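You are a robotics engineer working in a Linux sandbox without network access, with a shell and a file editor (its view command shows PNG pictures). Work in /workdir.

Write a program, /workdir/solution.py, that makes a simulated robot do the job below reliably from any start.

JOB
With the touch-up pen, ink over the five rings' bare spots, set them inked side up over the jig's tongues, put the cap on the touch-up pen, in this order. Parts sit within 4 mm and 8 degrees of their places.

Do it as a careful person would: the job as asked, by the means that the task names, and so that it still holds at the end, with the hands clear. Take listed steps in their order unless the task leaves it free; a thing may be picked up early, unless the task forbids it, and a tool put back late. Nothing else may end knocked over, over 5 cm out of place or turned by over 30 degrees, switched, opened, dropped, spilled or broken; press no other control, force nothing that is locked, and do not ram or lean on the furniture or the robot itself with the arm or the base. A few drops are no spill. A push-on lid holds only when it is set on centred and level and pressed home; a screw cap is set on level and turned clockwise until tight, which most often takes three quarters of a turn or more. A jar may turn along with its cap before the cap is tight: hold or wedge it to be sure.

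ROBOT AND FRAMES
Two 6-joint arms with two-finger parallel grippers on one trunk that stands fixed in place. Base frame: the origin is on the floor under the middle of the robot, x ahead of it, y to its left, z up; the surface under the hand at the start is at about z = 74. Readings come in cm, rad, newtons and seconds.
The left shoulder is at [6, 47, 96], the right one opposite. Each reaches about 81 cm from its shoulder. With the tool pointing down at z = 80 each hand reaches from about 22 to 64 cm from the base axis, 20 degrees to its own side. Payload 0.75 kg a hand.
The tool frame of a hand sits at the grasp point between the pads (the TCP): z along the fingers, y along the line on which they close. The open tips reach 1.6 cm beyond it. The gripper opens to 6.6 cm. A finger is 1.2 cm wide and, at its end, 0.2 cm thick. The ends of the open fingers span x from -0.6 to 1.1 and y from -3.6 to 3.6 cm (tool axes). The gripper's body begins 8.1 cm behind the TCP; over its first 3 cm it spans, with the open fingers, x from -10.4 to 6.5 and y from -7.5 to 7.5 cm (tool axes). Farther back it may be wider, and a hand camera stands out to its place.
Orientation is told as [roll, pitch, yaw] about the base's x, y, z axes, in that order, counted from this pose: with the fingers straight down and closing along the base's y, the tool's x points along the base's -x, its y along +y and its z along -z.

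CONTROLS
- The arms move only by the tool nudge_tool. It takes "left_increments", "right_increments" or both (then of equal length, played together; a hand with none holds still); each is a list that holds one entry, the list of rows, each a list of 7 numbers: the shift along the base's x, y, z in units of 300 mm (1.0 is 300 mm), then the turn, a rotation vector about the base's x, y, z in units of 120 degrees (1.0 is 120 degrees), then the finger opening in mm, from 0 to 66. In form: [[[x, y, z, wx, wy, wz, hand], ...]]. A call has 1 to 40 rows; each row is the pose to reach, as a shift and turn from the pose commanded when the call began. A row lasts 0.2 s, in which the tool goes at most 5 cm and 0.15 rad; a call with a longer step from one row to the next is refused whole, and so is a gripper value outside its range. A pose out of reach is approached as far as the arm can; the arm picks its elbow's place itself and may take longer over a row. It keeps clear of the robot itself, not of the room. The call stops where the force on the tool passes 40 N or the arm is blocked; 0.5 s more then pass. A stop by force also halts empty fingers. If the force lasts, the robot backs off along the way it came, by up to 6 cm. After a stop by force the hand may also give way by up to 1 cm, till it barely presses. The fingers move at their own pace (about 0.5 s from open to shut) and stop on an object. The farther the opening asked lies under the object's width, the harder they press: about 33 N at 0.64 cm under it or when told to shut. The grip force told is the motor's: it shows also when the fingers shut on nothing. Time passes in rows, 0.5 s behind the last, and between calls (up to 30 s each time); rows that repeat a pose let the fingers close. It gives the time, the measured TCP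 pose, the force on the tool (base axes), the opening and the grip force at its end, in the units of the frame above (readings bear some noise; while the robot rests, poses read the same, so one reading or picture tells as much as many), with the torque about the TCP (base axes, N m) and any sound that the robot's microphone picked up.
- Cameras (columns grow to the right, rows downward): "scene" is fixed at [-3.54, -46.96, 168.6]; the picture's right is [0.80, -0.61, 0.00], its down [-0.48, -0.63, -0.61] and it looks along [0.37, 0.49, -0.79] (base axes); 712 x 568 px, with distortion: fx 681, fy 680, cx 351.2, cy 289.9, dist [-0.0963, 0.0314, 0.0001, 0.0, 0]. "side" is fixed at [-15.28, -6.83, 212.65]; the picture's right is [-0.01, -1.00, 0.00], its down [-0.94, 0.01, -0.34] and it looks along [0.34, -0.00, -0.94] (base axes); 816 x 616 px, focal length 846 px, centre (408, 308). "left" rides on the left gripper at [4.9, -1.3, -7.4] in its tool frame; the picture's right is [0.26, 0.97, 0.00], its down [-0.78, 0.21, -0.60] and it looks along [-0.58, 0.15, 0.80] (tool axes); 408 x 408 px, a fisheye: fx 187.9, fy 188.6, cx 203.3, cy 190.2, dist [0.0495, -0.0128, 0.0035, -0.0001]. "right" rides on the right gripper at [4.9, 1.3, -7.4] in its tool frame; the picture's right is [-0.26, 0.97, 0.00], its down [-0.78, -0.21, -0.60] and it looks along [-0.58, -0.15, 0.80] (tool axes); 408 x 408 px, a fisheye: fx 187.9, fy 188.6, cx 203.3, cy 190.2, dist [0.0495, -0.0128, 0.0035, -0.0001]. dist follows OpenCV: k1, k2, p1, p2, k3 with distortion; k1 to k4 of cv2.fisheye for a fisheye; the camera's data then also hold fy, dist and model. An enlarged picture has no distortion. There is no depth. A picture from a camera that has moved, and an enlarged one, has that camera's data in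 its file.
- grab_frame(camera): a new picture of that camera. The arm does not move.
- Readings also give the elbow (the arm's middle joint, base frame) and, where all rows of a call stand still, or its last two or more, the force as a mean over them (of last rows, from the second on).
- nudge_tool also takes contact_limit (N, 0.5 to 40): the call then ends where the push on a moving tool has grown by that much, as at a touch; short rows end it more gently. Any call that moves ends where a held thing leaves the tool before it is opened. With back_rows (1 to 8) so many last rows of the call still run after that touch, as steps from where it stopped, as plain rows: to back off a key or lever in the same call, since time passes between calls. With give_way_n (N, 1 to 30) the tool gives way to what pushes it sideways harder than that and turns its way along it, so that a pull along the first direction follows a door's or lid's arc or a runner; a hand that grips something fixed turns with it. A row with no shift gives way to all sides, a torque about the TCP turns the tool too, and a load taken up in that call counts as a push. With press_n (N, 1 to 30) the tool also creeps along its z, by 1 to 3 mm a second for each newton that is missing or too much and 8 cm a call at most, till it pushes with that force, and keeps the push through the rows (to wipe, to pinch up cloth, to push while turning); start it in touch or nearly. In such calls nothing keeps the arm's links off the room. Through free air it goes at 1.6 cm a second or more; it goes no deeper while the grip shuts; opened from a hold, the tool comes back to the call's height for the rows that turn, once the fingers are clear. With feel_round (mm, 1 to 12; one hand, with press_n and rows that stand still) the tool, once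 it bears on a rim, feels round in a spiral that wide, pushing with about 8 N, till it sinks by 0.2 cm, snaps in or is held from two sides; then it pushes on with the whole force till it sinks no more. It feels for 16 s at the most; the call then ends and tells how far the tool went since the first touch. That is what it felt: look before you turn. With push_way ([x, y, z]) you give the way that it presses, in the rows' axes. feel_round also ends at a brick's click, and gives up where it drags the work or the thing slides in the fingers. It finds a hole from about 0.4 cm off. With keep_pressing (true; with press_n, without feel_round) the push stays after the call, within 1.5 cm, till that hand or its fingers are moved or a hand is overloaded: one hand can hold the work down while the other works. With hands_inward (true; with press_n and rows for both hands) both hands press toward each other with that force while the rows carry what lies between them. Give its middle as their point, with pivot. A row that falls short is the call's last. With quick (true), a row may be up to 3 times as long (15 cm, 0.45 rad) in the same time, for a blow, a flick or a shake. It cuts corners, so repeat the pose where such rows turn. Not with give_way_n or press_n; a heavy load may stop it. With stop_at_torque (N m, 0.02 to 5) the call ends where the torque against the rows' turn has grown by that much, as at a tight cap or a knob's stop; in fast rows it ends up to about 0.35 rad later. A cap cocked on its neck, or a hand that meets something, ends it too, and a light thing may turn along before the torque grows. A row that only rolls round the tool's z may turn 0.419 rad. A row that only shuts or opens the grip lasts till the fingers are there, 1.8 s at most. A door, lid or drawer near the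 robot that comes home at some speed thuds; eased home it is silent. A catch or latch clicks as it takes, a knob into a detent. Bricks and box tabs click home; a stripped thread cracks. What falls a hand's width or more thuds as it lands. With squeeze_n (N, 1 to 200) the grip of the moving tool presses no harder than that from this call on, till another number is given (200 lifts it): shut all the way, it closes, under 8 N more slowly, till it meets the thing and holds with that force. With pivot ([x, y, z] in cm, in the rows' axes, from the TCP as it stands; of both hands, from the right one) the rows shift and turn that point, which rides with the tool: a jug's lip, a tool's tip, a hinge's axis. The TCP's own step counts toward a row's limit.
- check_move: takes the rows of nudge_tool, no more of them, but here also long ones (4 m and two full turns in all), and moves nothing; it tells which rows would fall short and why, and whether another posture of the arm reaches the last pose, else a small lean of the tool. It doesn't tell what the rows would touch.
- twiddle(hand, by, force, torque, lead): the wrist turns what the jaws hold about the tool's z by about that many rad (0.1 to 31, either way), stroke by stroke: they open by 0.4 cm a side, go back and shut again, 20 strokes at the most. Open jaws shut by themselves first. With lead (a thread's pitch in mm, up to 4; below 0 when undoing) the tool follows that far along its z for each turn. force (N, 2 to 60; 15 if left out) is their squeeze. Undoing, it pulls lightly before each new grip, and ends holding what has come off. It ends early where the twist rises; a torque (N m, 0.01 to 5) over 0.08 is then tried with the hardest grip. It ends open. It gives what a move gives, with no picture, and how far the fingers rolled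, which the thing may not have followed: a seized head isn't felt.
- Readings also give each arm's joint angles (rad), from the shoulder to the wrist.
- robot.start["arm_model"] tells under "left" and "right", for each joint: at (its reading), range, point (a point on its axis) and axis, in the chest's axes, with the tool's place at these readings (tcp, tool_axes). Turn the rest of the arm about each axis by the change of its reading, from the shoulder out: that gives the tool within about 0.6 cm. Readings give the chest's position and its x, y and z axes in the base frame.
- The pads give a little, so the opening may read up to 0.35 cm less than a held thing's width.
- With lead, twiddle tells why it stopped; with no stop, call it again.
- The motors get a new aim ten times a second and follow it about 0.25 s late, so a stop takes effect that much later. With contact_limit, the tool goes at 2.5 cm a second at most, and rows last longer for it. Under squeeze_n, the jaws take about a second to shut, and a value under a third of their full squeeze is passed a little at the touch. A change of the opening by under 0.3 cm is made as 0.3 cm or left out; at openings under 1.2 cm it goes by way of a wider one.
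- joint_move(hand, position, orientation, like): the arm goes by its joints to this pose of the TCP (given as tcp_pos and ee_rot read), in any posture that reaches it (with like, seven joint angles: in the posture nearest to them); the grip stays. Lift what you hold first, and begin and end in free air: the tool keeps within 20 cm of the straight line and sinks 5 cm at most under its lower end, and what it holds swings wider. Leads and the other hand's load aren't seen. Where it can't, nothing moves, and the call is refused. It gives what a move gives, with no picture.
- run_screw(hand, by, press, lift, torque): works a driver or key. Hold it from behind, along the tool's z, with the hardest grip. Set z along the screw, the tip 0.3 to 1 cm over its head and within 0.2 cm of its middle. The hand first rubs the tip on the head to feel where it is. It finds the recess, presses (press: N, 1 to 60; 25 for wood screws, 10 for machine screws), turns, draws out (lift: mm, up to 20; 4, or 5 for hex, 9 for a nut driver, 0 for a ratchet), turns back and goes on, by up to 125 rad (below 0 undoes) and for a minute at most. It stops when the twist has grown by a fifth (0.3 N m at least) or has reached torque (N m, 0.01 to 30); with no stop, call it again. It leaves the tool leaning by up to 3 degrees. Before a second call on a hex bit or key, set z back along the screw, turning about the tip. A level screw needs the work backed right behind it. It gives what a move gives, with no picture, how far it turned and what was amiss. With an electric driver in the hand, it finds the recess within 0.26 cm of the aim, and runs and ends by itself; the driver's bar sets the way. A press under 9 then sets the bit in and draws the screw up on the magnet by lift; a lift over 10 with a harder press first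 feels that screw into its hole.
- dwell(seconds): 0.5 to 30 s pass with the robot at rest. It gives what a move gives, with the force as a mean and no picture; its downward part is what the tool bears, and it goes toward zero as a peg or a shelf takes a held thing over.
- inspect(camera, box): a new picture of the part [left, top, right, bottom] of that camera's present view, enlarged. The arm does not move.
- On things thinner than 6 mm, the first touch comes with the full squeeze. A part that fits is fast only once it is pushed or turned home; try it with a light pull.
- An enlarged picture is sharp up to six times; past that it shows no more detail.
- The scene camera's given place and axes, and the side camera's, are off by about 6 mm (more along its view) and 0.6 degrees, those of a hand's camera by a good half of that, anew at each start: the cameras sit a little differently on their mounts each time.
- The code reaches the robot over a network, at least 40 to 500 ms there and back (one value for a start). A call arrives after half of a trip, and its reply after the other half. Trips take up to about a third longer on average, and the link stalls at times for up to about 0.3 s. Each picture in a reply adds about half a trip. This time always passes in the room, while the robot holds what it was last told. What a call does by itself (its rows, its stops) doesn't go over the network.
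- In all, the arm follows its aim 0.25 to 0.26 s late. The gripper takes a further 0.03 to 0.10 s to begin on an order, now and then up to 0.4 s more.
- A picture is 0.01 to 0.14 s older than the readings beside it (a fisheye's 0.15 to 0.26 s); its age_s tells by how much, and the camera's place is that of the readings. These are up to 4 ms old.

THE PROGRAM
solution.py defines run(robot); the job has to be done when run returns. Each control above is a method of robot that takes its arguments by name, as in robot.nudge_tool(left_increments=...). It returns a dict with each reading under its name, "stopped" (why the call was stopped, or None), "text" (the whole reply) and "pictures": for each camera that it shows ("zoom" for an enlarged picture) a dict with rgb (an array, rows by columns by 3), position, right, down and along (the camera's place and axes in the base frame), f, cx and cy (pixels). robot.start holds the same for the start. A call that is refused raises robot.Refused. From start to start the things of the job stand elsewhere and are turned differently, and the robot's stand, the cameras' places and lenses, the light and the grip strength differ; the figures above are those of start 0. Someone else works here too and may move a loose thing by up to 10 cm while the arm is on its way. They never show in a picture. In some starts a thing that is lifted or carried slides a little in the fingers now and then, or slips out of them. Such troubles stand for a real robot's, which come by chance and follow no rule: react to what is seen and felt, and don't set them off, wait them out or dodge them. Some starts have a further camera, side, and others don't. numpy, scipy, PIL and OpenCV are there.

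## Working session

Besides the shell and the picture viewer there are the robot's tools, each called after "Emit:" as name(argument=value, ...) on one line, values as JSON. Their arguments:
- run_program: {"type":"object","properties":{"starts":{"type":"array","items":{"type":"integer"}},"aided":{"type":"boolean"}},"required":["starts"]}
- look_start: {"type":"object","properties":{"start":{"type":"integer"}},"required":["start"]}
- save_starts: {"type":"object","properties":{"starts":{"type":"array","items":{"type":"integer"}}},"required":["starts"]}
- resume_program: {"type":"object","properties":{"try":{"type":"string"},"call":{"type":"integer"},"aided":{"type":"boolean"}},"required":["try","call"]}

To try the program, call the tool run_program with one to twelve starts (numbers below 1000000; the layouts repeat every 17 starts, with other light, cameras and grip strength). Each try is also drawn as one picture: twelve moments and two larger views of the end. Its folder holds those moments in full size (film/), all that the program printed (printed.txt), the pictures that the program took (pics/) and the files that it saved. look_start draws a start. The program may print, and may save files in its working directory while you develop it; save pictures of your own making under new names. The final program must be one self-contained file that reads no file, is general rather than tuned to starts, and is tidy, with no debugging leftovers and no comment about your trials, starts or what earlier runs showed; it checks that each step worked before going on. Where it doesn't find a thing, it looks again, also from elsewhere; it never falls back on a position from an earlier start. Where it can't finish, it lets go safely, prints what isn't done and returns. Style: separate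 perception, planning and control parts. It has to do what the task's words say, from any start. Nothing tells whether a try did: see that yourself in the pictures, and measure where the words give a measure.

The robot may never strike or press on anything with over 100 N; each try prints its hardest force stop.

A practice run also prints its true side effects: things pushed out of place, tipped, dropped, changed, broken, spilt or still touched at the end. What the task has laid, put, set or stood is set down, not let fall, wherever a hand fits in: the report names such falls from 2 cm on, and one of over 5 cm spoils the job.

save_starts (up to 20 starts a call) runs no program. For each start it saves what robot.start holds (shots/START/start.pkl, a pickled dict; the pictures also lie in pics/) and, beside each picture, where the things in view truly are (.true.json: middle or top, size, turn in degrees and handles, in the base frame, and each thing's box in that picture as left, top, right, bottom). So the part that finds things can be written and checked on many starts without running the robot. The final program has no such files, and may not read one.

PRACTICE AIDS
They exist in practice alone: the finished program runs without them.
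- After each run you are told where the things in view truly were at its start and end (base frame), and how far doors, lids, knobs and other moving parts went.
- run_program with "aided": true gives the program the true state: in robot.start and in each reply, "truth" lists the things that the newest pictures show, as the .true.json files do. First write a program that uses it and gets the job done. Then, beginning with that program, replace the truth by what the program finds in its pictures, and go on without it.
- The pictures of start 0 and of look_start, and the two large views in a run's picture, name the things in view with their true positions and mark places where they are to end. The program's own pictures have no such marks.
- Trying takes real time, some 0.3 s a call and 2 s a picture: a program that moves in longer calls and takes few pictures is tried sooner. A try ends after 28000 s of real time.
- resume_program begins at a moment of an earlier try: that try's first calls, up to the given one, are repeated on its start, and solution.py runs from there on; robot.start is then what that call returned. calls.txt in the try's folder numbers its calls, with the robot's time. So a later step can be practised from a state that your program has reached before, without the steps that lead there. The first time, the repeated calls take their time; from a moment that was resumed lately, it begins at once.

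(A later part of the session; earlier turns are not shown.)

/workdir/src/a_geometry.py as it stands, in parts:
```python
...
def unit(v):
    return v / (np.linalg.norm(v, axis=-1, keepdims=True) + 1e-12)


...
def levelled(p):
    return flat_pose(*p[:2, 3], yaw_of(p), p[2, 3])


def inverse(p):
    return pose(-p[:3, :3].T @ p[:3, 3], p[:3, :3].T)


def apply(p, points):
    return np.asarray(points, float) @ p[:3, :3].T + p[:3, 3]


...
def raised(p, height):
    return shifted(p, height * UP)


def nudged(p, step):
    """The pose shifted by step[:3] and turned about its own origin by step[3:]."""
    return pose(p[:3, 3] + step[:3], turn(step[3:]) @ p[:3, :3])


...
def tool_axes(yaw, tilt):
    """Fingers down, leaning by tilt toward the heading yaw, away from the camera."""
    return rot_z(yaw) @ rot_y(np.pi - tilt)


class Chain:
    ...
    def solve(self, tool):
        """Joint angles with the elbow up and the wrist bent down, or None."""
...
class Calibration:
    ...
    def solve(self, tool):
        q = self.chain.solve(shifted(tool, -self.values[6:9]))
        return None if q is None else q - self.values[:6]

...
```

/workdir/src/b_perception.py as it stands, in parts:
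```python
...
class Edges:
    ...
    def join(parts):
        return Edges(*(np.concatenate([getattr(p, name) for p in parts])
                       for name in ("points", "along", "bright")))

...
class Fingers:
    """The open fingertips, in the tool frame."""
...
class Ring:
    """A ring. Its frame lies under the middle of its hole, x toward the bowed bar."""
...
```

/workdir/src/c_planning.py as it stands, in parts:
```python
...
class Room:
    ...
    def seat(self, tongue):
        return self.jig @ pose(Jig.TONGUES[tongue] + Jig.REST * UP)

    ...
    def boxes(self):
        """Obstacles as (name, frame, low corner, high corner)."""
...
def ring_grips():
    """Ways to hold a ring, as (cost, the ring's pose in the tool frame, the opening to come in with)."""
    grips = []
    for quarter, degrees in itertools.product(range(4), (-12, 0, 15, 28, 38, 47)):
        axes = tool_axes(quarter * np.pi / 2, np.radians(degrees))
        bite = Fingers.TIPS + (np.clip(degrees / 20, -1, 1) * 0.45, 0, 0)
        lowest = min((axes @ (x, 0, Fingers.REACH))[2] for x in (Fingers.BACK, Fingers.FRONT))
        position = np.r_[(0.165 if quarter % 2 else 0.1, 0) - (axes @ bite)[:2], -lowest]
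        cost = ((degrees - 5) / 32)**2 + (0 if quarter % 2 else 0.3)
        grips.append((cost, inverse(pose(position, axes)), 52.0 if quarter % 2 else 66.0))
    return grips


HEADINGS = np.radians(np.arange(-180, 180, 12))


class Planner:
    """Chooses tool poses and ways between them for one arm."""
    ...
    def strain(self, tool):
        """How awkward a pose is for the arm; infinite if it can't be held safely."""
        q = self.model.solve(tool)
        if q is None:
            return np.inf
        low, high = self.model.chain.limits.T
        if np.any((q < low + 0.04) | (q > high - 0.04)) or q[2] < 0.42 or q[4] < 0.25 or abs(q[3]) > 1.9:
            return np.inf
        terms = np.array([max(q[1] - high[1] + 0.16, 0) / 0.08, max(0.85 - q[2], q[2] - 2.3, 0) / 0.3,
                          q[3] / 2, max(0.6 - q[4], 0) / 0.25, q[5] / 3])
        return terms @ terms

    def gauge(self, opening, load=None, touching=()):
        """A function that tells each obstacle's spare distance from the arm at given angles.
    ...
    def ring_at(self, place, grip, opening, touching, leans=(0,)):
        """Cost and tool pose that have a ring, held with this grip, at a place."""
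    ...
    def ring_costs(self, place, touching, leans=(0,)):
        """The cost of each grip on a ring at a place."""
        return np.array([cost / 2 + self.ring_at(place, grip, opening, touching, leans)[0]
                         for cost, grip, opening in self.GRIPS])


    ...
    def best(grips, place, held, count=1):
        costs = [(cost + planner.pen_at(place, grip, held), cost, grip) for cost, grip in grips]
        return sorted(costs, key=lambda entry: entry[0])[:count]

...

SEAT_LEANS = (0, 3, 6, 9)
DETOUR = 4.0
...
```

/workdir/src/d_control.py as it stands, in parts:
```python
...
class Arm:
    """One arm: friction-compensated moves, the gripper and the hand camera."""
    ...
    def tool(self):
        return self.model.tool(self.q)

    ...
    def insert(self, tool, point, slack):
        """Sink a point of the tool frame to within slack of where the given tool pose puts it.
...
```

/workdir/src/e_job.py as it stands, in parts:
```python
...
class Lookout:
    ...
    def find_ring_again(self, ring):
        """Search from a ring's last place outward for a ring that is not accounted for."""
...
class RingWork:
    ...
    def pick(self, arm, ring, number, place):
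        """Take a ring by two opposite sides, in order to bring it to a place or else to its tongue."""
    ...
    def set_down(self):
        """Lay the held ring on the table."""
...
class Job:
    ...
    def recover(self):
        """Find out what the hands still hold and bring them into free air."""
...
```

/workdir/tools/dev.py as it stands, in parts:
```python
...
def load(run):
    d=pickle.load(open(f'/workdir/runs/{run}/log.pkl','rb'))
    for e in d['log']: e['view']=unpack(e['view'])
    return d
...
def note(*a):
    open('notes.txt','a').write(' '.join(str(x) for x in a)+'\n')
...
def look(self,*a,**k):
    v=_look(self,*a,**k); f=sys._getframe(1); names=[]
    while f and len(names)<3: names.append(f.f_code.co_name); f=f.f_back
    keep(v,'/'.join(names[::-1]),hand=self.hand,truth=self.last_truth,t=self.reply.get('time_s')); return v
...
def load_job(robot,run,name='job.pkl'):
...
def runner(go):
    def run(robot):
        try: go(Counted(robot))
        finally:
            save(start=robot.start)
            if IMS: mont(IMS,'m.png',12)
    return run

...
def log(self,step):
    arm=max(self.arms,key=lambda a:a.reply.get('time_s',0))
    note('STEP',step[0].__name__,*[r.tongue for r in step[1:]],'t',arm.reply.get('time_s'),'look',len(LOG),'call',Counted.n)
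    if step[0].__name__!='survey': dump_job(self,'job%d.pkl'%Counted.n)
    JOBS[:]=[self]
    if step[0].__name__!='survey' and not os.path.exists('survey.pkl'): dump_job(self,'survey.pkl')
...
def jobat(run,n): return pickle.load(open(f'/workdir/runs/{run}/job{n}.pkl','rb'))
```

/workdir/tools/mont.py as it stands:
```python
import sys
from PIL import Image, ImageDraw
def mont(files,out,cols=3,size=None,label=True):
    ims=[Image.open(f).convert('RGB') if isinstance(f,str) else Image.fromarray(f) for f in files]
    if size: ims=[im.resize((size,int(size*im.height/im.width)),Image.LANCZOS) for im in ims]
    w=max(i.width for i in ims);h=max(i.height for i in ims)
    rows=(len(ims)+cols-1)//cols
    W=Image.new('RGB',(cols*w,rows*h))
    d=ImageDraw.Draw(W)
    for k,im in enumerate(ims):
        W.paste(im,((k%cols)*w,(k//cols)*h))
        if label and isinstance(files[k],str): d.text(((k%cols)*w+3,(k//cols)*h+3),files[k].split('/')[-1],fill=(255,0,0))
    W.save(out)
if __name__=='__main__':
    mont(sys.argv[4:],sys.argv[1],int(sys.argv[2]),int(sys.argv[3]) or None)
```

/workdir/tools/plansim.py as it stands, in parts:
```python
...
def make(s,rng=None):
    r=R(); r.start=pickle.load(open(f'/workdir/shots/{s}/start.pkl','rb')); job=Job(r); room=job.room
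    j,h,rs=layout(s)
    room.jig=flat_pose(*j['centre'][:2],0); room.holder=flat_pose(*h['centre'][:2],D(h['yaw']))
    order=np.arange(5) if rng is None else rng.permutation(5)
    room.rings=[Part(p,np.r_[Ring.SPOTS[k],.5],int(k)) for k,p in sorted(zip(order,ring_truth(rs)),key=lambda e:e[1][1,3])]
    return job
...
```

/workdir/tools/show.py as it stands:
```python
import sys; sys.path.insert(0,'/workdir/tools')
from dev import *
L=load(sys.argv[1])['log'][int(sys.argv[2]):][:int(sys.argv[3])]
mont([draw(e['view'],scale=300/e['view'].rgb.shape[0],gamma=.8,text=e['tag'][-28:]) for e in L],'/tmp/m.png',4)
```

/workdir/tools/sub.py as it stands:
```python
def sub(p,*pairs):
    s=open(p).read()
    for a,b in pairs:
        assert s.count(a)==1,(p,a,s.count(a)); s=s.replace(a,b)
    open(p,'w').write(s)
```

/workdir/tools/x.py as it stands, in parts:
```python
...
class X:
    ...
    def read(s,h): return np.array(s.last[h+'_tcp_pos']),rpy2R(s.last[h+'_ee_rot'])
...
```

View /tmp/m.png

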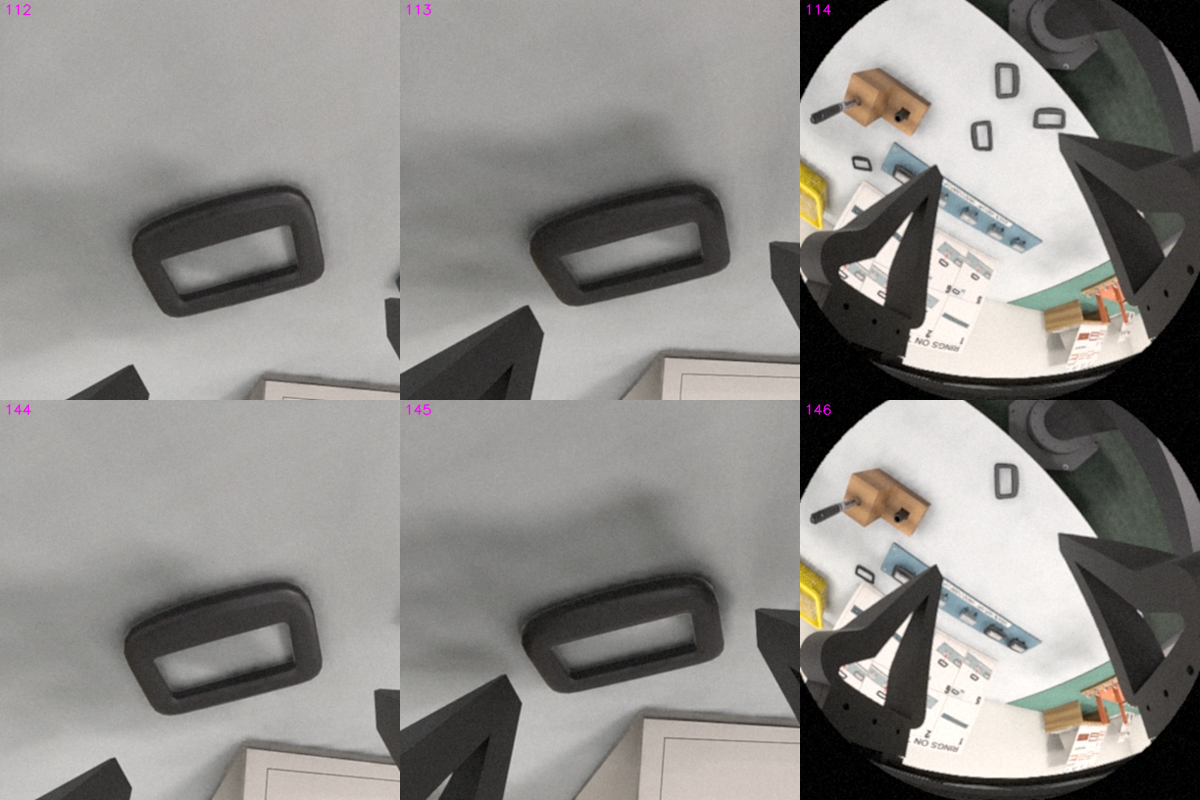

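```bash
cd /workdir; cat > tools/exp.py <<'E'
from dev import *
def go(robot):
    job=load_job(robot,'044_start4','job567.pkl')
    arm=job.arms[1]; ring=[r for r in job.room.rings if r.tongue==2][0]
    old=Arm.grip
    def grip(self,opening,rows=3):
        if opening==0:
            for o in (60,55,51,47,40,0):
                old(self,o,4); v=self.look(apply(ring.pose,1.6*Ring.CORNERS)); note('o',o,self.width,self.force,self.reply['right_grasp_force'],self.tool[:3,3],[(t['centre'],t['yaw']) for t in self.last_truth if t['name']=='coated ring' and t['centre'][1]<-12])
        else: old(self,opening,rows)
    Arm.grip=grip
    try: job.hands.pick(arm,ring,15,None)
    except Trouble as t: note(t)
run=runner(go)
E
cat solution.py
```

```text
import sys; sys.path.insert(0,'/workdir/tools')
from exp import run
```

Emit:
resume_program(try="044_start4", call=567, aided=true)

```text
start 4: the program ran to its end; ended at 694 s after 27 calls; force stops 0; side effects: none; picture: runs/045_start4/film.png
truly, at the start (base frame, cm): touch-up pen middle [47.7, -17.9, 81.7], turned -88.0 degrees; drying jig middle [58.3, 9.0, 75.5], turned -90.0 degrees; coated ring middle [39.8, 23.6, 74.2], turned -165.0 degrees; coated ring middle [43.2, 32.1, 74.2], turned -41.0 degrees; coated ring middle [62.2, -17.6, 74.2], turned 123.0 degrees; coated ring middle [48.5, 21.1, 74.2], turned 46.0 degrees; coated ring middle [37.6, -26.3, 74.2], turned -109.0 degrees; pen cap middle [47.6, -11.8, 76.5], turned -88.0 degrees; pen holder middle [47.7, -14.6, 77.3], turned -88.0 degrees
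truly, at the end (base frame, cm): touch-up pen middle [47.8, -18.0, 81.7], turned -79.0 degrees; drying jig middle [58.3, 9.0, 75.5], turned -90.0 degrees; coated ring middle [34.0, 5.8, 74.2], turned 135.0 degrees; coated ring middle [43.7, 0.1, 74.2], turned -135.0 degrees; coated ring middle [64.3, -15.4, 74.2], turned 105.0 degrees; coated ring middle [34.5, -2.9, 74.2], turned 45.0 degrees; coated ring middle [58.6, -6.2, 76.0], turned -89.0 degrees; pen holder middle [47.7, -14.7, 77.3], turned -88.0 degrees; pen cap middle [47.6, -11.8, 76.5], turned -88.0 degrees; lot basket middle [84.6, -33.0, 77.5], turned -86.0 degrees; drying leaflet middle [78.4, 6.6, 87.3], turned -92.0 degrees; ring bundle middle [54.7, -59.0, 76.1], turned -75.0 degrees; raw slider middle [43.9, 79.5, 76.5], turned -90.0 degrees
truly, parts that move: tray left front ear turns from 90 (shut) to 0 (open) degrees: 0 at the start, 0 to 0 on the way, 0 at the end; tray left inner wall turns from 90 (shut) to 0 (open) degrees: 0 at the start, 0 to 0 on the way, 0 at the end
```

```bash
cd /workdir; grep -v low runs/045_start4/notes.txt; python tools/show.py 045_start4 0 8
```

```text
  lying 1.00 124 [-0.5 -0.5 -1.2 -0.   0.1  0. ]
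  lying 0.92 114 [ 1.  -0.2  0.9 -0.  -0.  -0. ]
  pinch [-0.1 -0.4  0.2] [-4.  -2.5  3.9]
  eased [0.1 0.6 1. ] [-0.6 -0.6  0.1]
o 60 5.99 [-0.9 -1.3 -0.8] 0.0 [ 65.31 -15.68  75.93] [([62.3, -17.3, 74.2], 122.0)]
o 55 5.51 [1.8 1.2 0.1] 0.0 [ 65.36 -15.7   75.95] [([62.3, -17.3, 74.2], 122.0)]
o 51 5.09 [-0.6 -0.6  0.2] 0.1 [ 65.27 -15.52  75.96] [([63.3, -16.5, 74.2], 122.0)]
o 47 4.75 [-0.6 -0.4 -0.4] 0.0 [ 65.3  -15.6   76.04] [([64.4, -16.0, 74.2], 108.0)]
o 40 3.96 [-0.2 -1.5 -1.3] 0.0 [ 65.38 -15.5   76.12] [([64.4, -15.9, 74.2], 108.0)]
o 0 0.0 [-0.3  0.  -0.5] 26.4 [ 65.41 -15.54  76.12] [([64.3, -15.4, 74.2], 105.0)]
the fingers did not get hold
```

View /tmp/m.png

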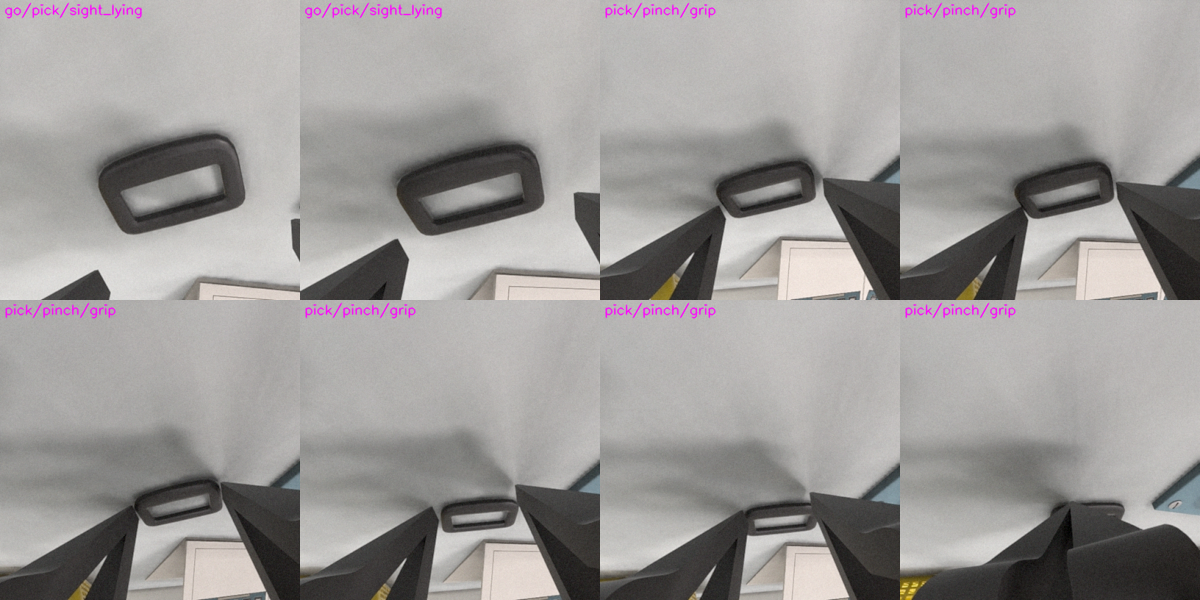

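```bash
cd /workdir; python - <<'E'
import glob,re,collections
S=collections.defaultdict(list)
for f in sorted(glob.glob('runs/0[34]*/notes.txt')):
    L=open(f).read().split('\n')
    for i,l in enumerate(L):
        m=re.match(r'  plan \d (\w+) (\d+)',l)
        if m:
            r='?'
            for k in L[i+1:i+60]:
                if k.startswith('  held'): r='ok'; break
                if k.startswith('TROUBLE'): r=k[8:30]; break
            S[int(m[2])].append(r)
for k in sorted(S): print(k,'q',k//6,(-12,0,15,28,38,47)[k%6],dict(collections.Counter(S[k])))
E
cat > /tmp/a.py <<'E'
import sys; sys.path.insert(0,'/workdir/tools')
from dev import *
j=jobat('044_start4',764)
ring=[r for r in j.room.rings if r.tongue==3][0]
for a in j.arms:
    p=a.planner
    print(a.hand); print(p.ring_costs(ring.pose,('table',ring)).reshape(4,6)); print(p.ring_costs(j.room.seat(3),('jig',),SEAT_LEANS).reshape(4,6))
E
python /tmp/a.py
```

```text
0 q 0 -12 {'ok': 2}
1 q 0 0 {'ok': 5}
2 q 0 15 {'ok': 9, 'a ring is not where it': 2}
3 q 0 28 {'ok': 9}
4 q 0 38 {'a ring is not where it': 2, 'ok': 6}
7 q 1 0 {'ok': 12}
8 q 1 15 {'ok': 5}
13 q 2 0 {'ok': 1}
14 q 2 15 {'ok': 2, 'a ring is not where it': 1}
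15 q 2 28 {'the fingers did not ge': 2}
16 q 2 38 {'a ring is not where it': 1}
18 q 3 -12 {'a ring is not where it': 1, 'the left arm was stopp': 1, 'ok': 2}
19 q 3 0 {'ok': 12}
20 q 3 15 {'ok': 3}
21 q 3 28 {'ok': 1}
left
[[1.21 1.14  inf  inf  inf  inf]
 [2.48 0.33 0.35 0.69 1.14 2.52]
 [ inf 0.47 0.21 0.68 2.86  inf]
 [0.46 0.42 3.28  inf  inf  inf]]
[[inf inf inf inf inf inf]
 [inf inf inf inf inf inf]
 [inf inf inf inf inf inf]
 [inf inf inf inf inf inf]]
right
[[0.45 0.35 0.5  0.87 1.54  inf]
 [1.02 0.94 1.    inf  inf  inf]
 [0.6  0.53 0.68 0.98 1.5   inf]
 [0.15 0.02 0.07  inf  inf  inf]]
[[inf inf inf inf inf inf]
 [inf inf inf inf inf inf]
 [inf inf inf inf inf inf]
 [inf inf inf inf inf inf]]
```

```bash
cd /workdir; cat > /tmp/a.py <<'E'
import sys; sys.path.insert(0,'/workdir/tools')
from dev import *
j=jobat('044_start4',764)
place=j.room.seat(3)
names=[b[0] if isinstance(b[0],str) else 'ring%d'%b[0].tongue for b in j.room.boxes()]
for a in j.arms:
    p=a.planner
    for k,(c,grip,op) in enumerate(p.GRIPS):
      if k%6>=3:
        axis = unit(np.cross(UP, p.model.chain.shoulder - place[:3, 3]))
        for lean in np.radians((0,9)):
            tool = nudged(place, np.r_[0, 0, 0, lean * axis]) @ inverse(grip)
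            q=p.model.solve(tool)
            if q is None: continue
            sp,_=p.gauge(op,None,('jig',)); s=sp(q)
            print(a.hand,k,round(np.degrees(lean)),q,p.strain(tool),p.strain(raised(tool,3)),names[s.argmin()],s.min())
    print(p.model.chain.limits.T)
E
python /tmp/a.py
```

```text
left 4 9 [-0.81  1.21  0.68  0.67  0.82 -1.27] inf 1.6535769348212364 ring4 0.8036645567948233
left 5 0 [-0.84  1.29  0.52  0.71  0.95 -1.21] inf inf ring4 0.5015612429855205
left 5 9 [-0.85  1.18  0.81  1.01  0.76 -1.6 ] inf 1.000761448162369 ring4 0.6653338181647418
left 23 9 [-0.48  1.34  0.49 -1.03  1.    1.58] inf inf jig -1.1459132895276773
[[-3.05 -1.82  0.03 -3.05 -1.83 -3.05]
 [ 3.05  1.22  3.11  3.05  2.2   3.05]]
right 4 9 [ 0.9   1.3   0.5  -0.73  0.83  1.31] inf inf ring4 0.41022780164847716
right 5 9 [ 0.93  1.26  0.67 -1.04  0.75  1.61] inf inf ring4 0.4934037966394692
right 10 9 [ 0.6   1.41  0.27  0.66  0.96 -1.23] inf inf pen -1.3178938057720226
right 11 9 [ 0.56  1.32  0.53  0.96  0.84 -1.53] inf inf pen -2.212435431175585
[[-3.05 -1.82  0.03 -3.05 -1.83 -3.05]
 [ 3.05  1.22  3.11  3.05  2.2   3.05]]
```

```bash
cd /workdir; cat tools/plansim.py; ls shots | tr '\n' ' '
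```

```text
"""offline: plan all carries of each layout with perfect execution"""
import sys,json,glob; sys.path.insert(0,'/workdir/tools')
from dev import *
def layout(s):
    T={}
    for f in glob.glob(f'/workdir/shots/{s}/pics/*.true.json'):
        d=json.load(open(f)); d=d if isinstance(d,list) else d.get('things',d)
        for t in d: T[(t['name'],round(t['centre'][0]),round(t['centre'][1]))]=t
    g=lambda n:[t for k,t in T.items() if k[0]==n]
    return g('drying jig')[0],g('pen holder')[0],g('coated ring')
class R: pass
def make(s,rng=None):
    r=R(); r.start=pickle.load(open(f'/workdir/shots/{s}/start.pkl','rb')); job=Job(r); room=job.room
    j,h,rs=layout(s)
    room.jig=flat_pose(*j['centre'][:2],0); room.holder=flat_pose(*h['centre'][:2],D(h['yaw']))
    order=np.arange(5) if rng is None else rng.permutation(5)
    room.rings=[Part(p,np.r_[Ring.SPOTS[k],.5],int(k)) for k,p in sorted(zip(order,ring_truth(rs)),key=lambda e:e[1][1,3])]
    return job
def simulate(job):
    room=job.room; P=[a.planner for a in job.arms]; out=[]; ok=True
    def carry(r,pp):
        t=time.time(); plan=plan_carry(room,P,r,pp)
        if plan is None: out.append('r%d:NONE(%d,%d)'%(r.tongue,*r.pose[:2,3])); return False
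        p,k,place=plan; to=room.seat(r.tongue) if place is None else place
        c=p.ring_at(r.pose,*p.GRIPS[k][1:],('table',r))[0]; c2=p.ring_at(to,*p.GRIPS[k][1:],('table','jig',r),SEAT_LEANS if place is None else (0,))[0]
        out.append('r%d%s%d%s[%.0f,%.0f]'%(r.tongue,'LR'[P.index(p)],k,'' if place is None else '(%d,%d)'%tuple(place[:2,3]),c,c2))
        r.pose=to; r.seated=place is None; return True
    for r in room.rings:
        for n in range(4):
            if P[1].nib_on(r.pose,PEN_GRIP)[0]<=DETOUR or not carry(r,P[1]) or n==0 and P[1].nib_on(r.pose,PEN_GRIP)[0]<np.inf: break
    room.pen_foot=None
    costs=[P[1].nib_on(r.pose,PEN_GRIP)[0] for r in room.rings]; out.append('ink'+str(np.round(costs,1))); ok=np.isfinite(costs).all()
    room.pen_foot=Holder.HOLE
    for n in range(16):
        todo=sorted((r for r in room.rings if not r.seated),key=lambda r:r.troubles)
        if todo and not carry(todo[0],None): todo[0].troubles+=1
    return ok and not todo,' '.join(out)
if __name__=='__main__':
    for s in map(int,sys.argv[1:]):
        t=time.time(); print(s,*simulate(make(s,np.random.default_rng(s))),'%.0fs'%(time.time()-t),flush=True)
0 1 10 11 12 13 14 15 16 2 3 4 5 6 7 8 9 
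```

```bash
cd /workdir; python - <<'E'
import sys; sys.path.insert(0,'tools')
from sub import sub
sub('src/c_planning.py',
('''    """Ways to hold a ring, as (cost, the ring's pose in the tool frame, the opening to come in with)."""
    grips = []
    for quarter, degrees in itertools.product(range(4), (-12, 0, 15, 28, 38, 47)):
        axes = tool_axes(quarter * np.pi / 2, np.radians(degrees))
        bite = Fingers.TIPS + (np.clip(degrees / 20, -1, 1) * 0.45, 0, 0)
        lowest = min((axes @ (x, 0, Fingers.REACH))[2] for x in (Fingers.BACK, Fingers.FRONT))
        position = np.r_[(0.165 if quarter % 2 else 0.1, 0) - (axes @ bite)[:2], -lowest]
        cost = ((degrees - 5) / 32)**2 + (0 if quarter % 2 else 0.3)
''','''    """Ways to hold a ring, as (cost, the ring's pose in the tool frame, the opening to come in with).

    A ring's ends taper. Fingertips that slant up toward its long bar take it where it is widest,
    since their very edges would squeeze it out.
    """
    grips = []
    for quarter, degrees in itertools.product(range(4), (-12, 0, 15, 28, 38, 47)):
        axes = tool_axes(quarter * np.pi / 2, np.radians(degrees))
        bite = Fingers.TIPS + (np.clip(degrees / 20, -1, 1) * 0.45, 0, 0)
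        lowest = min((axes @ (x, 0, Fingers.REACH))[2] for x in (Fingers.BACK, Fingers.FRONT))
        at, cost = (0.165, 0) if quarter % 2 else (0.1, 0.3)
        if quarter % 2 == 0 and (1 - quarter) * degrees < 0:
            at, cost = min(Ring.THICK / 2 / np.tan(np.radians(abs(degrees))), 0.8) - 1.2, 0.8
        position = np.r_[(at, 0) - (axes @ bite)[:2], -lowest]
        cost += ((degrees - 5) / 32)**2
'''),
('''        low, high = self.model.chain.limits.T
        if np.any((q < low + 0.04) | (q > high - 0.04)) or''','''        low, high = self.model.chain.limits.T
        if np.any((q < low + 0.04) | (q > high - (0.04, 0.015, 0.04, 0.04, 0.04, 0.04))) or'''),
("SEAT_LEANS = (0, 3, 6, 9)","SEAT_LEANS = (0, 3, 6, 9, 12)"))
E
cat > tools/exp.py <<'E'
from dev import *
def go(robot):
    job=load_job(robot,'044_start4','job567.pkl')
    arm=job.arms[1]; ring=[r for r in job.room.rings if r.tongue==2][0]
    for k in (15,16,17,14,15,16):
        try:
            note('GRIP',k)
            job.hands.pick(arm,ring,k,None)
            job.hands.place=levelled(ring.pose)
            job.hands.set_down()
            note([(t['centre'],t['yaw']) for t in arm.last_truth if t['name']=='coated ring' and t['centre'][1]<-12])
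        except Trouble as t:
            note(t); job.recover()
            try: ring.lost=True; job.lookout.find_ring_again(ring)
            except Trouble: break
run=runner(go)
E
cat > /tmp/a.py <<'E'
import sys; sys.path.insert(0,'/workdir/tools')
from plansim import *
for s in range(17):
    job=make(s); out=[]
    for t in range(5):
        place=job.room.seat(t); best=[]
        for a in job.arms:
            p=a.planner
            for k,(c,grip,op) in enumerate(p.GRIPS):
                axis = unit(np.cross(UP, p.model.chain.shoulder - place[:3, 3]))
                for lean in SEAT_LEANS:
                    cost,tool=p.ring_at(place,grip,op,('jig',),(lean,))
                    if tool is not None: best.append((p.model.solve(tool)[1],a.hand[0],k,lean))
        b=min(best); c=min(x for x in best if x[3]==0) if any(x[3]==0 for x in best) else (0,'',0)
        out.append('%.2f%s%d/%d(%.2f)'%(*b,c[0]))
    print(s,job.room.jig[:2,3],*out,flush=True)
E
python /tmp/a.py
```

```text
0 [43.4  4. ] 0.52l2/12(0.55) 0.63l2/12(0.67) 0.75l21/12(0.79) 0.76r9/12(0.80) 0.64r2/12(0.68)
1 [48.4 19. ] 0.47l12/9(0.51) 0.52l2/12(0.53) 0.60l3/12(0.63) 0.71l3/12(0.75) 0.85l21/12(0.91)
2 [48.4 14. ] 0.50l12/12(0.51) 0.57l3/12(0.59) 0.67l3/12(0.70) 0.80l3/12(0.85) 0.91r3/12(0.99)
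3 [58.4  9. ] 0.72l3/12(0.74) 0.81l3/12(0.84) 0.94l4/12(0.98) 1.14l4/12(0.00) 1.00r4/12(1.06)
4 [58.3  9. ] 0.72l3/12(0.73) 0.81l3/12(0.84) 0.94l4/12(0.98) 1.14l4/12(0.00) 1.02r3/12(1.06)
5 [48.4 14. ] 0.50l12/12(0.51) 0.57l3/12(0.59) 0.67l3/12(0.70) 0.80l3/12(0.85) 0.90r9/12(0.96)
6 [48.4  9. ] 0.54l2/12(0.56) 0.63l3/12(0.66) 0.75l3/12(0.80) 0.90l21/12(0.96) 0.80r3/12(0.85)
7 [48.4  9. ] 0.54l2/12(0.56) 0.63l3/12(0.66) 0.75l3/12(0.79) 0.90l21/12(0.96) 0.80r3/12(0.85)
8 [43.4 14. ] 0.42l12/9(0.42) 0.49l2/12(0.51) 0.59l2/12(0.63) 0.71l21/12(0.76) 0.80r9/12(0.84)
9 [58.4  4. ] 0.78l3/12(0.80) 0.90l4/12(0.93) 1.06l4/12(1.13) 1.07r4/12(1.14) 0.90r4/12(0.94)
10 [48.4 14. ] 0.50l12/12(0.51) 0.57l3/12(0.59) 0.67l3/12(0.70) 0.80l3/12(0.85) 0.90r9/12(0.96)
11 [43.4 24. ] 0.37l2/3(0.38) 0.41l2/6(0.43) 0.46l12/12(0.48) 0.56l2/12(0.59) 0.68l21/12(0.73)
12 [48.4 14. ] 0.50l12/12(0.51) 0.57l3/12(0.59) 0.67l3/12(0.70) 0.80l3/12(0.85) 0.90r9/12(0.96)
13 [53.4 24. ] 0.54l12/12(0.59) 0.57l4/0(0.57) 0.63l3/12(0.64) 0.72l3/12(0.75) 0.84l3/12(0.89)
14 [53.4 14. ] 0.59l4/0(0.59) 0.65l3/12(0.67) 0.75l3/12(0.79) 0.89l3/12(0.94) 1.02r4/12(1.09)
15 [53.3 -1. ] 0.75l3/12(0.78) 0.89l3/12(0.94) 1.02r4/12(1.09) 0.84r3/12(0.89) 0.72r3/12(0.75)
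16 [53.3 -1. ] 0.75l3/12(0.78) 0.89l3/12(0.94) 1.02r4/12(1.09) 0.84r3/12(0.89) 0.72r3/12(0.75)
```

Emit:
resume_program(try="044_start4", call=567, aided=true)

```text
start 4: the program ran to its end; ended at 833 s after 150 calls; force stops 0; side effects: none; picture: runs/046_start4/film.png
truly, at the start (base frame, cm): touch-up pen middle [47.7, -17.9, 81.7], turned -88.0 degrees; drying jig middle [58.3, 9.0, 75.5], turned -90.0 degrees; coated ring middle [39.8, 23.6, 74.2], turned -165.0 degrees; coated ring middle [43.2, 32.1, 74.2], turned -41.0 degrees; coated ring middle [62.2, -17.6, 74.2], turned 123.0 degrees; coated ring middle [48.5, 21.1, 74.2], turned 46.0 degrees; coated ring middle [37.6, -26.3, 74.2], turned -109.0 degrees; pen cap middle [47.6, -11.8, 76.5], turned -88.0 degrees; pen holder middle [47.7, -14.6, 77.3], turned -88.0 degrees
truly, at the end (base frame, cm): touch-up pen middle [47.8, -18.0, 81.7], turned -79.0 degrees; drying jig middle [58.3, 9.0, 75.5], turned -90.0 degrees; coated ring middle [34.0, 5.8, 74.2], turned 135.0 degrees; coated ring middle [43.7, 0.1, 74.2], turned -135.0 degrees; coated ring middle [63.3, -16.9, 74.2], turned 140.0 degrees; coated ring middle [34.5, -2.9, 74.2], turned 45.0 degrees; coated ring middle [58.6, -6.2, 76.0], turned -89.0 degrees; pen holder middle [47.7, -14.7, 77.3], turned -88.0 degrees; pen cap middle [47.6, -11.8, 76.5], turned -88.0 degrees; drying leaflet middle [78.4, 6.6, 87.3], turned -92.0 degrees; lot basket middle [84.6, -33.0, 77.5], turned -86.0 degrees; ring bundle middle [54.7, -59.0, 76.1], turned -75.0 degrees
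```

```bash
cd /workdir; grep -v low runs/046_start4/notes.txt | cut -c1-150
```

```text
GRIP 15
  lying 1.00 124 [-0.  -1.2 -1.2 -0.   0.1 -0. ]
  lying 0.99 123 [ 0.7  0.3  1.2 -0.  -0.  -0. ]
  pinch [0.7 0.1 0. ] [-3.8 -2.1  4.9]
  eased [ 0.8 -0.1  0. ] [-0.1  0.7  1.7]
  held 0.99 106 [-1.  -0.8 -0.3 -0.1 -0.3 -0.4] 5.22
  held 1.00 107 [-0.1 -0.1  0.1  0.   0.  -0. ] 5.22
  lying 1.00 124 [ 0.3  0.4  0.5 -0.1  0.1 -0. ]
[([62.5, -17.2, 74.2], 122.0)]
GRIP 16
  lying 1.00 124 [ 0.1 -0.4 -0.  -0.   0.   0. ]
  lying 0.98 121 [ 0.2 -0.6  0.2 -0.   0.  -0. ]
  pinch [-0.5 -0.7 -0.4] [-8.5 -4.3  7.6]
  eased [ 0.5 -1.2  0.2] [-4.4 -3.1  4.3]
  held 0.94 101 [-0.1 -0.3 -0.8 -0.1 -0.3  0. ] 5.2
the right arm was stopped: stopped in row 4 (right hand): the held thing left the tool; the commanded pose is now the measured one
GRIP 17
  lying 0.98 121 [-0.5 -0.4  1.1 -0.   0.  -0. ]
  lying 0.70 87 [-1.  -1.3  0.2  0.2 -0.1 -0.1]
a ring is not where it was
GRIP 14
  lying 1.00 124 [ 0.4  0.4 -1.1 -0.   0.   0. ]
  lying 1.00 124 [ 0.1  0.8  1.2  0.  -0.   0. ]
  SHORT ['right hand out of reach, approached as far as the arm can: row 1 (row 1: joint 2 at its end (1 is at the shoulder); short by 0.9 cm and 0.01
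the right arm fell short of a pose
  anchored [-0.    0.05  0.    0.    0.   -0.01]
GRIP 15
  lying 1.00 124 [ 0.2 -0.6  0.6 -0.   0.   0. ]
  lying 0.99 123 [ 0.4  0.3  0.5 -0.   0.  -0. ]
  pinch [-0.5  0.1 -0.6] [-3.  -3.3  4.4]
  eased [-0.1  0.2  0.7] [4.9 1.9 2.8]
  held 0.99 107 [-0.6 -1.1 -0.6  0.3 -0.3  0.3] 5.2
  held 1.00 108 [-0.1 -0.1  0.1 -0.   0.2  0.1] 5.2
  lying 0.99 123 [ 0.4 -0.3  0.3 -0.1  0.1 -0. ]
[([63.2, -17.1, 74.2], 141.0)]
GRIP 16
  lying 0.97 120 [-0.5 -0.6 -0.2 -0.   0.   0. ]
  lying 0.95 118 [ 0.   0.8  0.5  0.   0.  -0. ]
  pinch [-1.1  1.5  0.8] [-5.6 -2.   4.4]
  eased [-0.6  0.9  0.7] [ 4.1  0.5 -0.4]
  held 0.95 103 [-0.9 -1.5 -0.7  0.6 -0.8  0.3] 5.2
  held 0.97 105 [-0.1 -0.1  0.1 -0.1  0.1 -0. ] 5.2
  lying 0.98 121 [ 0.  -0.   0.1 -0.1  0.1 -0. ]
[([63.3, -16.9, 74.2], 140.0)]
```

```bash
cd /workdir; cat > /tmp/mv.py <<'E'
import sys; sys.path.insert(0,'/workdir/tools')
from dev import *
import collections
S=collections.defaultdict(list)
for run in sys.argv[1:]:
    for m in pickle.load(open(f'/workdir/runs/{run}/log.pkl','rb'))['moves']:
        w=[x for x in m['who'] if x not in('glide','work')]
        S['/'.join(w[-2:])].append(np.r_[m['miss'],m['q1'][1]])
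for k,v in sorted(S.items()):
    v=np.array(v); print('%-28s n=%3d  xy rms %.2f max %.2f | z mean %.2f sd %.2f min %.2f max %.2f'%(k,len(v),np.sqrt((v[:,:2]**2).sum(1).mean()),np.linalg.norm(v[:,:2],axis=1).max(),v[:,2].mean(),v[:,2].std(),v[:,2].min(),v[:,2].max()))
E
python /tmp/mv.py 044_start3 044_start4 044_start9
```

```text
aim_at/line                  n= 12  xy rms 0.14 max 0.22 | z mean 0.08 sd 0.14 min -0.24 max 0.25
aim_at/travel                n=  6  xy rms 0.30 max 0.50 | z mean 0.31 sd 0.24 min 0.04 max 0.67
bare_rest/line               n= 99  xy rms 0.22 max 0.54 | z mean -0.08 sd 0.23 min -0.59 max 0.50
cap/line                     n=  1  xy rms 0.13 max 0.13 | z mean -0.53 sd 0.00 min -0.53 max -0.53
close_view/travel            n= 87  xy rms 0.26 max 0.72 | z mean -0.08 sd 0.45 min -1.52 max 0.85
draw/line                    n= 34  xy rms 0.16 max 0.29 | z mean 0.08 sd 0.23 min -0.42 max 0.48
draw/settle                  n=  8  xy rms 0.12 max 0.19 | z mean 0.01 sd 0.07 min -0.11 max 0.14
give_back/travel             n=  3  xy rms 0.39 max 0.65 | z mean 0.20 sd 0.62 min -0.68 max 0.70
ink/line                     n= 30  xy rms 0.18 max 0.44 | z mean -0.13 sd 0.19 min -0.67 max 0.18
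ink/travel                   n= 30  xy rms 0.31 max 0.61 | z mean 0.23 sd 0.34 min -0.45 max 0.94
insert/line                  n= 15  xy rms 0.16 max 0.29 | z mean -0.13 sd 0.13 min -0.35 max 0.08
jig_view/travel              n= 62  xy rms 0.19 max 0.48 | z mean 0.06 sd 0.41 min -0.70 max 1.21
let_go/line                  n= 28  xy rms 0.55 max 1.30 | z mean -1.02 sd 0.85 min -2.82 max 0.23
park/travel                  n= 92  xy rms 0.27 max 0.91 | z mean 0.48 sd 0.34 min -0.10 max 1.50
pick/line                    n= 50  xy rms 0.32 max 0.81 | z mean -0.35 sd 0.66 min -1.40 max 1.37
pick/travel                  n= 28  xy rms 0.36 max 0.87 | z mean 0.09 sd 0.32 min -0.74 max 0.67
pinch/settle                 n= 15  xy rms 0.26 max 0.73 | z mean 0.13 sd 0.40 min -0.37 max 1.22
rise/line                    n= 10  xy rms 0.34 max 0.80 | z mean -0.41 sd 0.34 min -1.07 max 0.03
seat/settle                  n= 19  xy rms 0.41 max 1.10 | z mean 0.02 sd 0.69 min -1.55 max 1.10
seat/travel                  n= 15  xy rms 0.42 max 0.67 | z mean 0.12 sd 0.31 min -0.46 max 0.76
set_down/line                n= 10  xy rms 0.31 max 0.70 | z mean 0.05 sd 0.24 min -0.56 max 0.35
set_down/travel              n= 10  xy rms 0.23 max 0.39 | z mean -0.14 sd 0.19 min -0.39 max 0.15
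sweep/travel                 n=164  xy rms 0.36 max 0.98 | z mean -0.12 sd 0.42 min -1.24 max 1.45
take/line                    n= 10  xy rms 0.35 max 0.81 | z mean -0.26 sd 0.24 min -0.81 max 0.15
take/settle                  n=  4  xy rms 0.10 max 0.12 | z mean 0.00 sd 0.07 min -0.11 max 0.06
take/travel                  n=  5  xy rms 0.55 max 0.84 | z mean -0.08 sd 0.30 min -0.48 max 0.41
```

```bash
cd /workdir; cat > /tmp/a.py <<'E'
import sys; sys.path.insert(0,'/workdir/tools')
from dev import *
np.set_printoptions(precision=0)
for run in ('044_start3','044_start9'):
  for m in pickle.load(open(f'/workdir/runs/{run}/log.pkl','rb'))['moves']:
    w=[x for x in m['who'] if x not in('glide','work')]
    if abs(m['miss'][2])>.95:
        k=[1,2]
        print('/'.join(w[-2:]).ljust(18),m['hand'][0],'%4.1f'%m['miss'][2],'q1 %.2f'%m['q1'][1],'h0',m['h0'][k],'lag0',1e3*(m['q0']-m['aim0'])[k],'err',1e3*m['err'][k],'want',1e3*(m['path'][-1]-m['q0'])[k],'got',1e3*(m['q1']-m['q0'])[k],'plan',1e3*(m['path'][-1]-m['aims'][-1])[k],'lag1',1e3*(m['q1']-m['aims'][-1])[k])
E
python /tmp/a.py
```

```text
park/travel        r  1.1 q1 -0.42 h0 [0. 0.] lag0 [0. 0.] err [0. 0.] want [-686.  618.] got [-700.  592.] plan [29. -1.] lag1 [ 14. -27.]
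jig_view/travel    r  1.1 q1 0.90 h0 [ 1. -1.] lag0 [18.  1.] err [  9. -13.] want [109. -33.] got [ 84. -17.] plan [ 58. -14.] lag1 [33.  2.]
pick/line          l -1.0 q1 0.74 h0 [-1. -1.] lag0 [ 1. 22.] err [-25.  15.] want [-40.  -1.] got [-21.   1.] plan [ 1. 22.] lag1 [20. 24.]
let_go/line        l -1.5 q1 0.92 h0 [-1. -1.] lag0 [-1. 26.] err [-30.  24.] want [-60.  -7.] got [-35.  -2.] plan [-1. 26.] lag1 [24. 31.]
let_go/line        l -1.2 q1 1.04 h0 [-1.  1.] lag0 [ 25. -18.] err [-10. -13.] want [-58.  -6.] got [-29. -23.] plan [25. -1.] lag1 [ 54. -18.]
let_go/line        r -2.3 q1 1.08 h0 [-1.  1.] lag0 [ 2. 55.] err [-21.  10.] want [-58.  -3.] got [-38.  22.] plan [ 2. 22.] lag1 [22. 48.]
park/travel        r  1.0 q1 -0.41 h0 [-1. -1.] lag0 [22. 48.] err [-25.  24.] want [-1504.  1290.] got [-1496.  1250.] plan [ 3. 23.] lag1 [ 11. -17.]
pick/line          l -1.0 q1 0.92 h0 [-1.  1.] lag0 [ 29. -24.] err [  3. -35.] want [-39.   4.] got [-21.   6.] plan [ 29. -24.] lag1 [ 47. -22.]
seat/settle        l -1.6 q1 1.02 h0 [1. 1.] lag0 [-27.  46.] err [-12. -25.] want [ 36. -45.] got [37.  5.] plan [-27. -13.] lag1 [-26.  37.]
let_go/line        l -1.9 q1 1.03 h0 [-1.  1.] lag0 [ 6. 35.] err [-16.  12.] want [-58.  -5.] got [-39.  14.] plan [ 6. 24.] lag1 [26. 44.]
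park/travel        l  1.3 q1 -0.41 h0 [-1. -1.] lag0 [26. 44.] err [-21.  26.] want [-1435.  1183.] got [-1431.  1138.] plan [ 8. 25.] lag1 [ 11. -20.]
pick/line          r -1.1 q1 0.94 h0 [-1. -1.] lag0 [ 7. 28.] err [-23.  18.] want [-36.  -2.] got [-16.  -2.] plan [ 7. 28.] lag1 [27. 27.]
pick/line          l -1.4 q1 0.98 h0 [-1.  1.] lag0 [21.  3.] err [-8. -6.] want [-42.  10.] got [-17.   5.] plan [21.  3.] lag1 [46. -2.]
sweep/travel       l  1.4 q1 0.58 h0 [-1.  1.] lag0 [ 56. -41.] err [-9. 12.] want [-375.  500.] got [-369.  452.] plan [35. 11.] lag1 [ 41. -37.]
sweep/travel       l  1.4 q1 0.76 h0 [-1.  1.] lag0 [ 41. -37.] err [-5. -2.] want [ 174. -428.] got [ 178. -483.] plan [ 1. 10.] lag1 [  5. -45.]
sweep/travel       l  1.0 q1 0.47 h0 [ 1. -1.] lag0 [  5. -45.] err [ -3. -16.] want [-275.  687.] got [-282.  673.] plan [ 40. -17.] lag1 [ 33. -32.]
park/travel        l  1.0 q1 -0.42 h0 [-1.  1.] lag0 [ 33. -32.] err [ -8. -26.] want [-884.  628.] got [-897.  604.] plan [ 21. -27.] lag1 [  8. -51.]
sweep/travel       l -1.0 q1 0.81 h0 [ 1. -1.] lag0 [-24. -24.] err [-25. -41.] want [  764. -1052.] got [  789. -1065.] plan [-19. -29.] lag1 [  6. -41.]
sweep/travel       l -1.0 q1 0.73 h0 [-1. -1.] lag0 [  8. -37.] err [-24. -47.] want [ 1133. -1207.] got [ 1133. -1173.] plan [-18. -35.] lag1 [-18.  -1.]
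close_view/travel  l -1.5 q1 0.95 h0 [-1.  1.] lag0 [ -6. -33.] err [-34. -31.] want [ 1085. -1304.] got [ 1117. -1318.] plan [-27. -19.] lag1 [  5. -33.]
sweep/travel       l -1.0 q1 0.81 h0 [ 1. -1.] lag0 [-22. -25.] err [-23. -41.] want [  764. -1053.] got [  786. -1064.] plan [-17. -29.] lag1 [  5. -40.]
sweep/travel       l -1.0 q1 0.74 h0 [-1. -1.] lag0 [ 10. -42.] err [-22. -51.] want [ 1133. -1203.] got [ 1142. -1187.] plan [-15. -39.] lag1 [ -6. -23.]
close_view/travel  l -1.5 q1 0.94 h0 [-1.  1.] lag0 [ -9. -31.] err [-34. -31.] want [ 1092. -1309.] got [ 1112. -1300.] plan [-28. -19.] lag1 [ -8. -10.]
sweep/travel       l -1.2 q1 0.80 h0 [ 1. -1.] lag0 [-26. -19.] err [-25. -37.] want [  771. -1057.] got [  791. -1058.] plan [-19. -25.] lag1 [  1. -25.]
sweep/travel       l -1.0 q1 0.74 h0 [-1. -1.] lag0 [ 11. -42.] err [-22. -50.] want [ 1131. -1201.] got [ 1133. -1171.] plan [-16. -38.] lag1 [-14.  -8.]
close_view/travel  l -1.4 q1 0.93 h0 [-1.  1.] lag0 [ -9. -29.] err [-35. -29.] want [ 1088. -1308.] got [ 1105. -1296.] plan [-29. -17.] lag1 [-12.  -5.]
sweep/travel       l -1.1 q1 0.80 h0 [ 1. -1.] lag0 [-26. -22.] err [-24. -40.] want [  773. -1057.] got [  793. -1058.] plan [-18. -28.] lag1 [  2. -29.]
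close_view/travel  l -1.4 q1 0.94 h0 [-1.  1.] lag0 [ -9. -31.] err [-35. -30.] want [ 1092. -1309.] got [ 1116. -1310.] plan [-28. -18.] lag1 [ -4. -19.]
sweep/travel       l -1.2 q1 0.80 h0 [ 1. -1.] lag0 [-26. -21.] err [-27. -37.] want [  767. -1053.] got [  783. -1045.] plan [-20. -25.] lag1 [ -4. -17.]
close_view/travel  l -1.3 q1 0.93 h0 [-1.  1.] lag0 [ -6. -36.] err [-33. -33.] want [ 1085. -1297.] got [ 1098. -1278.] plan [-27. -21.] lag1 [-14.  -2.]
sweep/travel       l -1.1 q1 0.80 h0 [ 1. -1.] lag0 [-26. -22.] err [-25. -39.] want [  771. -1057.] got [  791. -1061.] plan [-19. -27.] lag1 [  1. -31.]
close_view/travel  l -1.3 q1 0.94 h0 [-1.  1.] lag0 [-12. -28.] err [-33. -29.] want [ 1097. -1313.] got [ 1119. -1311.] plan [-26. -17.] lag1 [ -4. -15.]
sweep/travel       l -1.1 q1 0.81 h0 [ 1. -1.] lag0 [-27. -20.] err [-27. -36.] want [  767. -1052.] got [  789. -1060.] plan [-21. -24.] lag1 [  1. -32.]
park/travel        r  1.1 q1 -0.42 h0 [0. 0.] lag0 [0. 0.] err [0. 0.] want [-632.  619.] got [-649.  595.] plan [29. -1.] lag1 [ 11. -25.]
jig_view/travel    l  1.0 q1 0.33 h0 [0. 0.] lag0 [0. 0.] err [0. 0.] want [-221.  439.] got [-235.  427.] plan [42. -1.] lag1 [ 27. -13.]
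pick/line          l -1.1 q1 0.82 h0 [-1.  1.] lag0 [ 5. 17.] err [-28.   7.] want [-38.  -2.] got [-17.   0.] plan [ 5. 19.] lag1 [25. 21.]
let_go/line        l -1.3 q1 1.03 h0 [-1. -1.] lag0 [-13.  51.] err [-42.  28.] want [-59.  -5.] got [-37.  -3.] plan [-13.  51.] lag1 [ 9. 53.]
park/travel        l  1.4 q1 -0.38 h0 [-1. -1.] lag0 [ 9. 53.] err [-40.  37.] want [-1436.  1188.] got [-1407.  1117.] plan [-12.  36.] lag1 [ 18. -35.]
seat/settle        r  1.1 q1 1.04 h0 [1. 1.] lag0 [-28.  53.] err [ -9. -25.] want [-4.  0.] got [ -4. -23.] plan [40. 53.] lag1 [39. 30.]
rise/line          r -1.1 q1 1.07 h0 [1. 1.] lag0 [-24.  40.] err [-32.  -2.] want [-24.   2.] got [-5. -5.] plan [16. 40.] lag1 [35. 34.]
sweep/travel       r  1.2 q1 0.36 h0 [-1.  1.] lag0 [ 48. -18.] err [-14.  36.] want [-663.  538.] got [-665.  501.] plan [27. 35.] lag1 [26. -2.]
seat/settle        r -1.2 q1 1.09 h0 [1. 1.] lag0 [-20.  34.] err [ -9. -19.] want [ 33. -29.] got [25. 24.] plan [-20.  -7.] lag1 [-27.  46.]
let_go/line        r -2.4 q1 1.16 h0 [-1. -1.] lag0 [-10.  42.] err [-36.  37.] want [-59.  -1.] got [-30.  14.] plan [-10.  49.] lag1 [19. 64.]
pick/line          r  1.4 q1 0.99 h0 [1. 1.] lag0 [ 12. -39.] err [-32.  34.] want [-10.  96.] got [ 0. 30.] plan [16. 33.] lag1 [ 26. -33.]
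pinch/settle       r  1.2 q1 0.99 h0 [-1.  1.] lag0 [ 26. -33.] err [-25.  20.] want [-4. 70.] got [ 0. 18.] plan [26. 19.] lag1 [ 30. -34.]
pick/line          r -1.1 q1 0.99 h0 [-1. -1.] lag0 [ 31. -15.] err [-17. -22.] want [-36.   0.] got [-16.   0.] plan [ 31. -15.] lag1 [ 50. -15.]
let_go/line        r -2.8 q1 1.05 h0 [-1.  1.] lag0 [-1. 62.] err [-17.  -8.] want [-54. -12.] got [-28.  26.] plan [-1.  4.] lag1 [25. 42.]
pick/line          r -1.1 q1 0.73 h0 [-1.  1.] lag0 [14.  3.] err [-19.  -3.] want [-41.  -1.] got [-19.   0.] plan [14.  3.] lag1 [36.  4.]
let_go/line        l -1.1 q1 1.06 h0 [-1. -1.] lag0 [-8. 58.] err [-39.  45.] want [-65.   8.] got [-61.  25.] plan [10. 44.] lag1 [13. 60.]
pick/line          l  1.4 q1 0.99 h0 [1. 1.] lag0 [ -1. -16.] err [-36.  42.] want [ 5. 69.] got [ 2. 31.] plan [-1. 41.] lag1 [-4.  3.]
pick/line          l -1.1 q1 0.99 h0 [-1.  1.] lag0 [14. -1.] err [-20.  14.] want [-35.  -1.] got [-16.   0.] plan [14. -1.] lag1 [33.  0.]
let_go/line        l -1.3 q1 0.86 h0 [-1.  1.] lag0 [-6. 34.] err [-31.  26.] want [-58. -13.] got [-38.  -7.] plan [-6. 38.] lag1 [14. 45.]
park/travel        l  1.5 q1 -0.39 h0 [-1. -1.] lag0 [14. 45.] err [-32.  31.] want [-1272.   935.] got [-1257.   873.] plan [-3. 30.] lag1 [ 12. -32.]
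```

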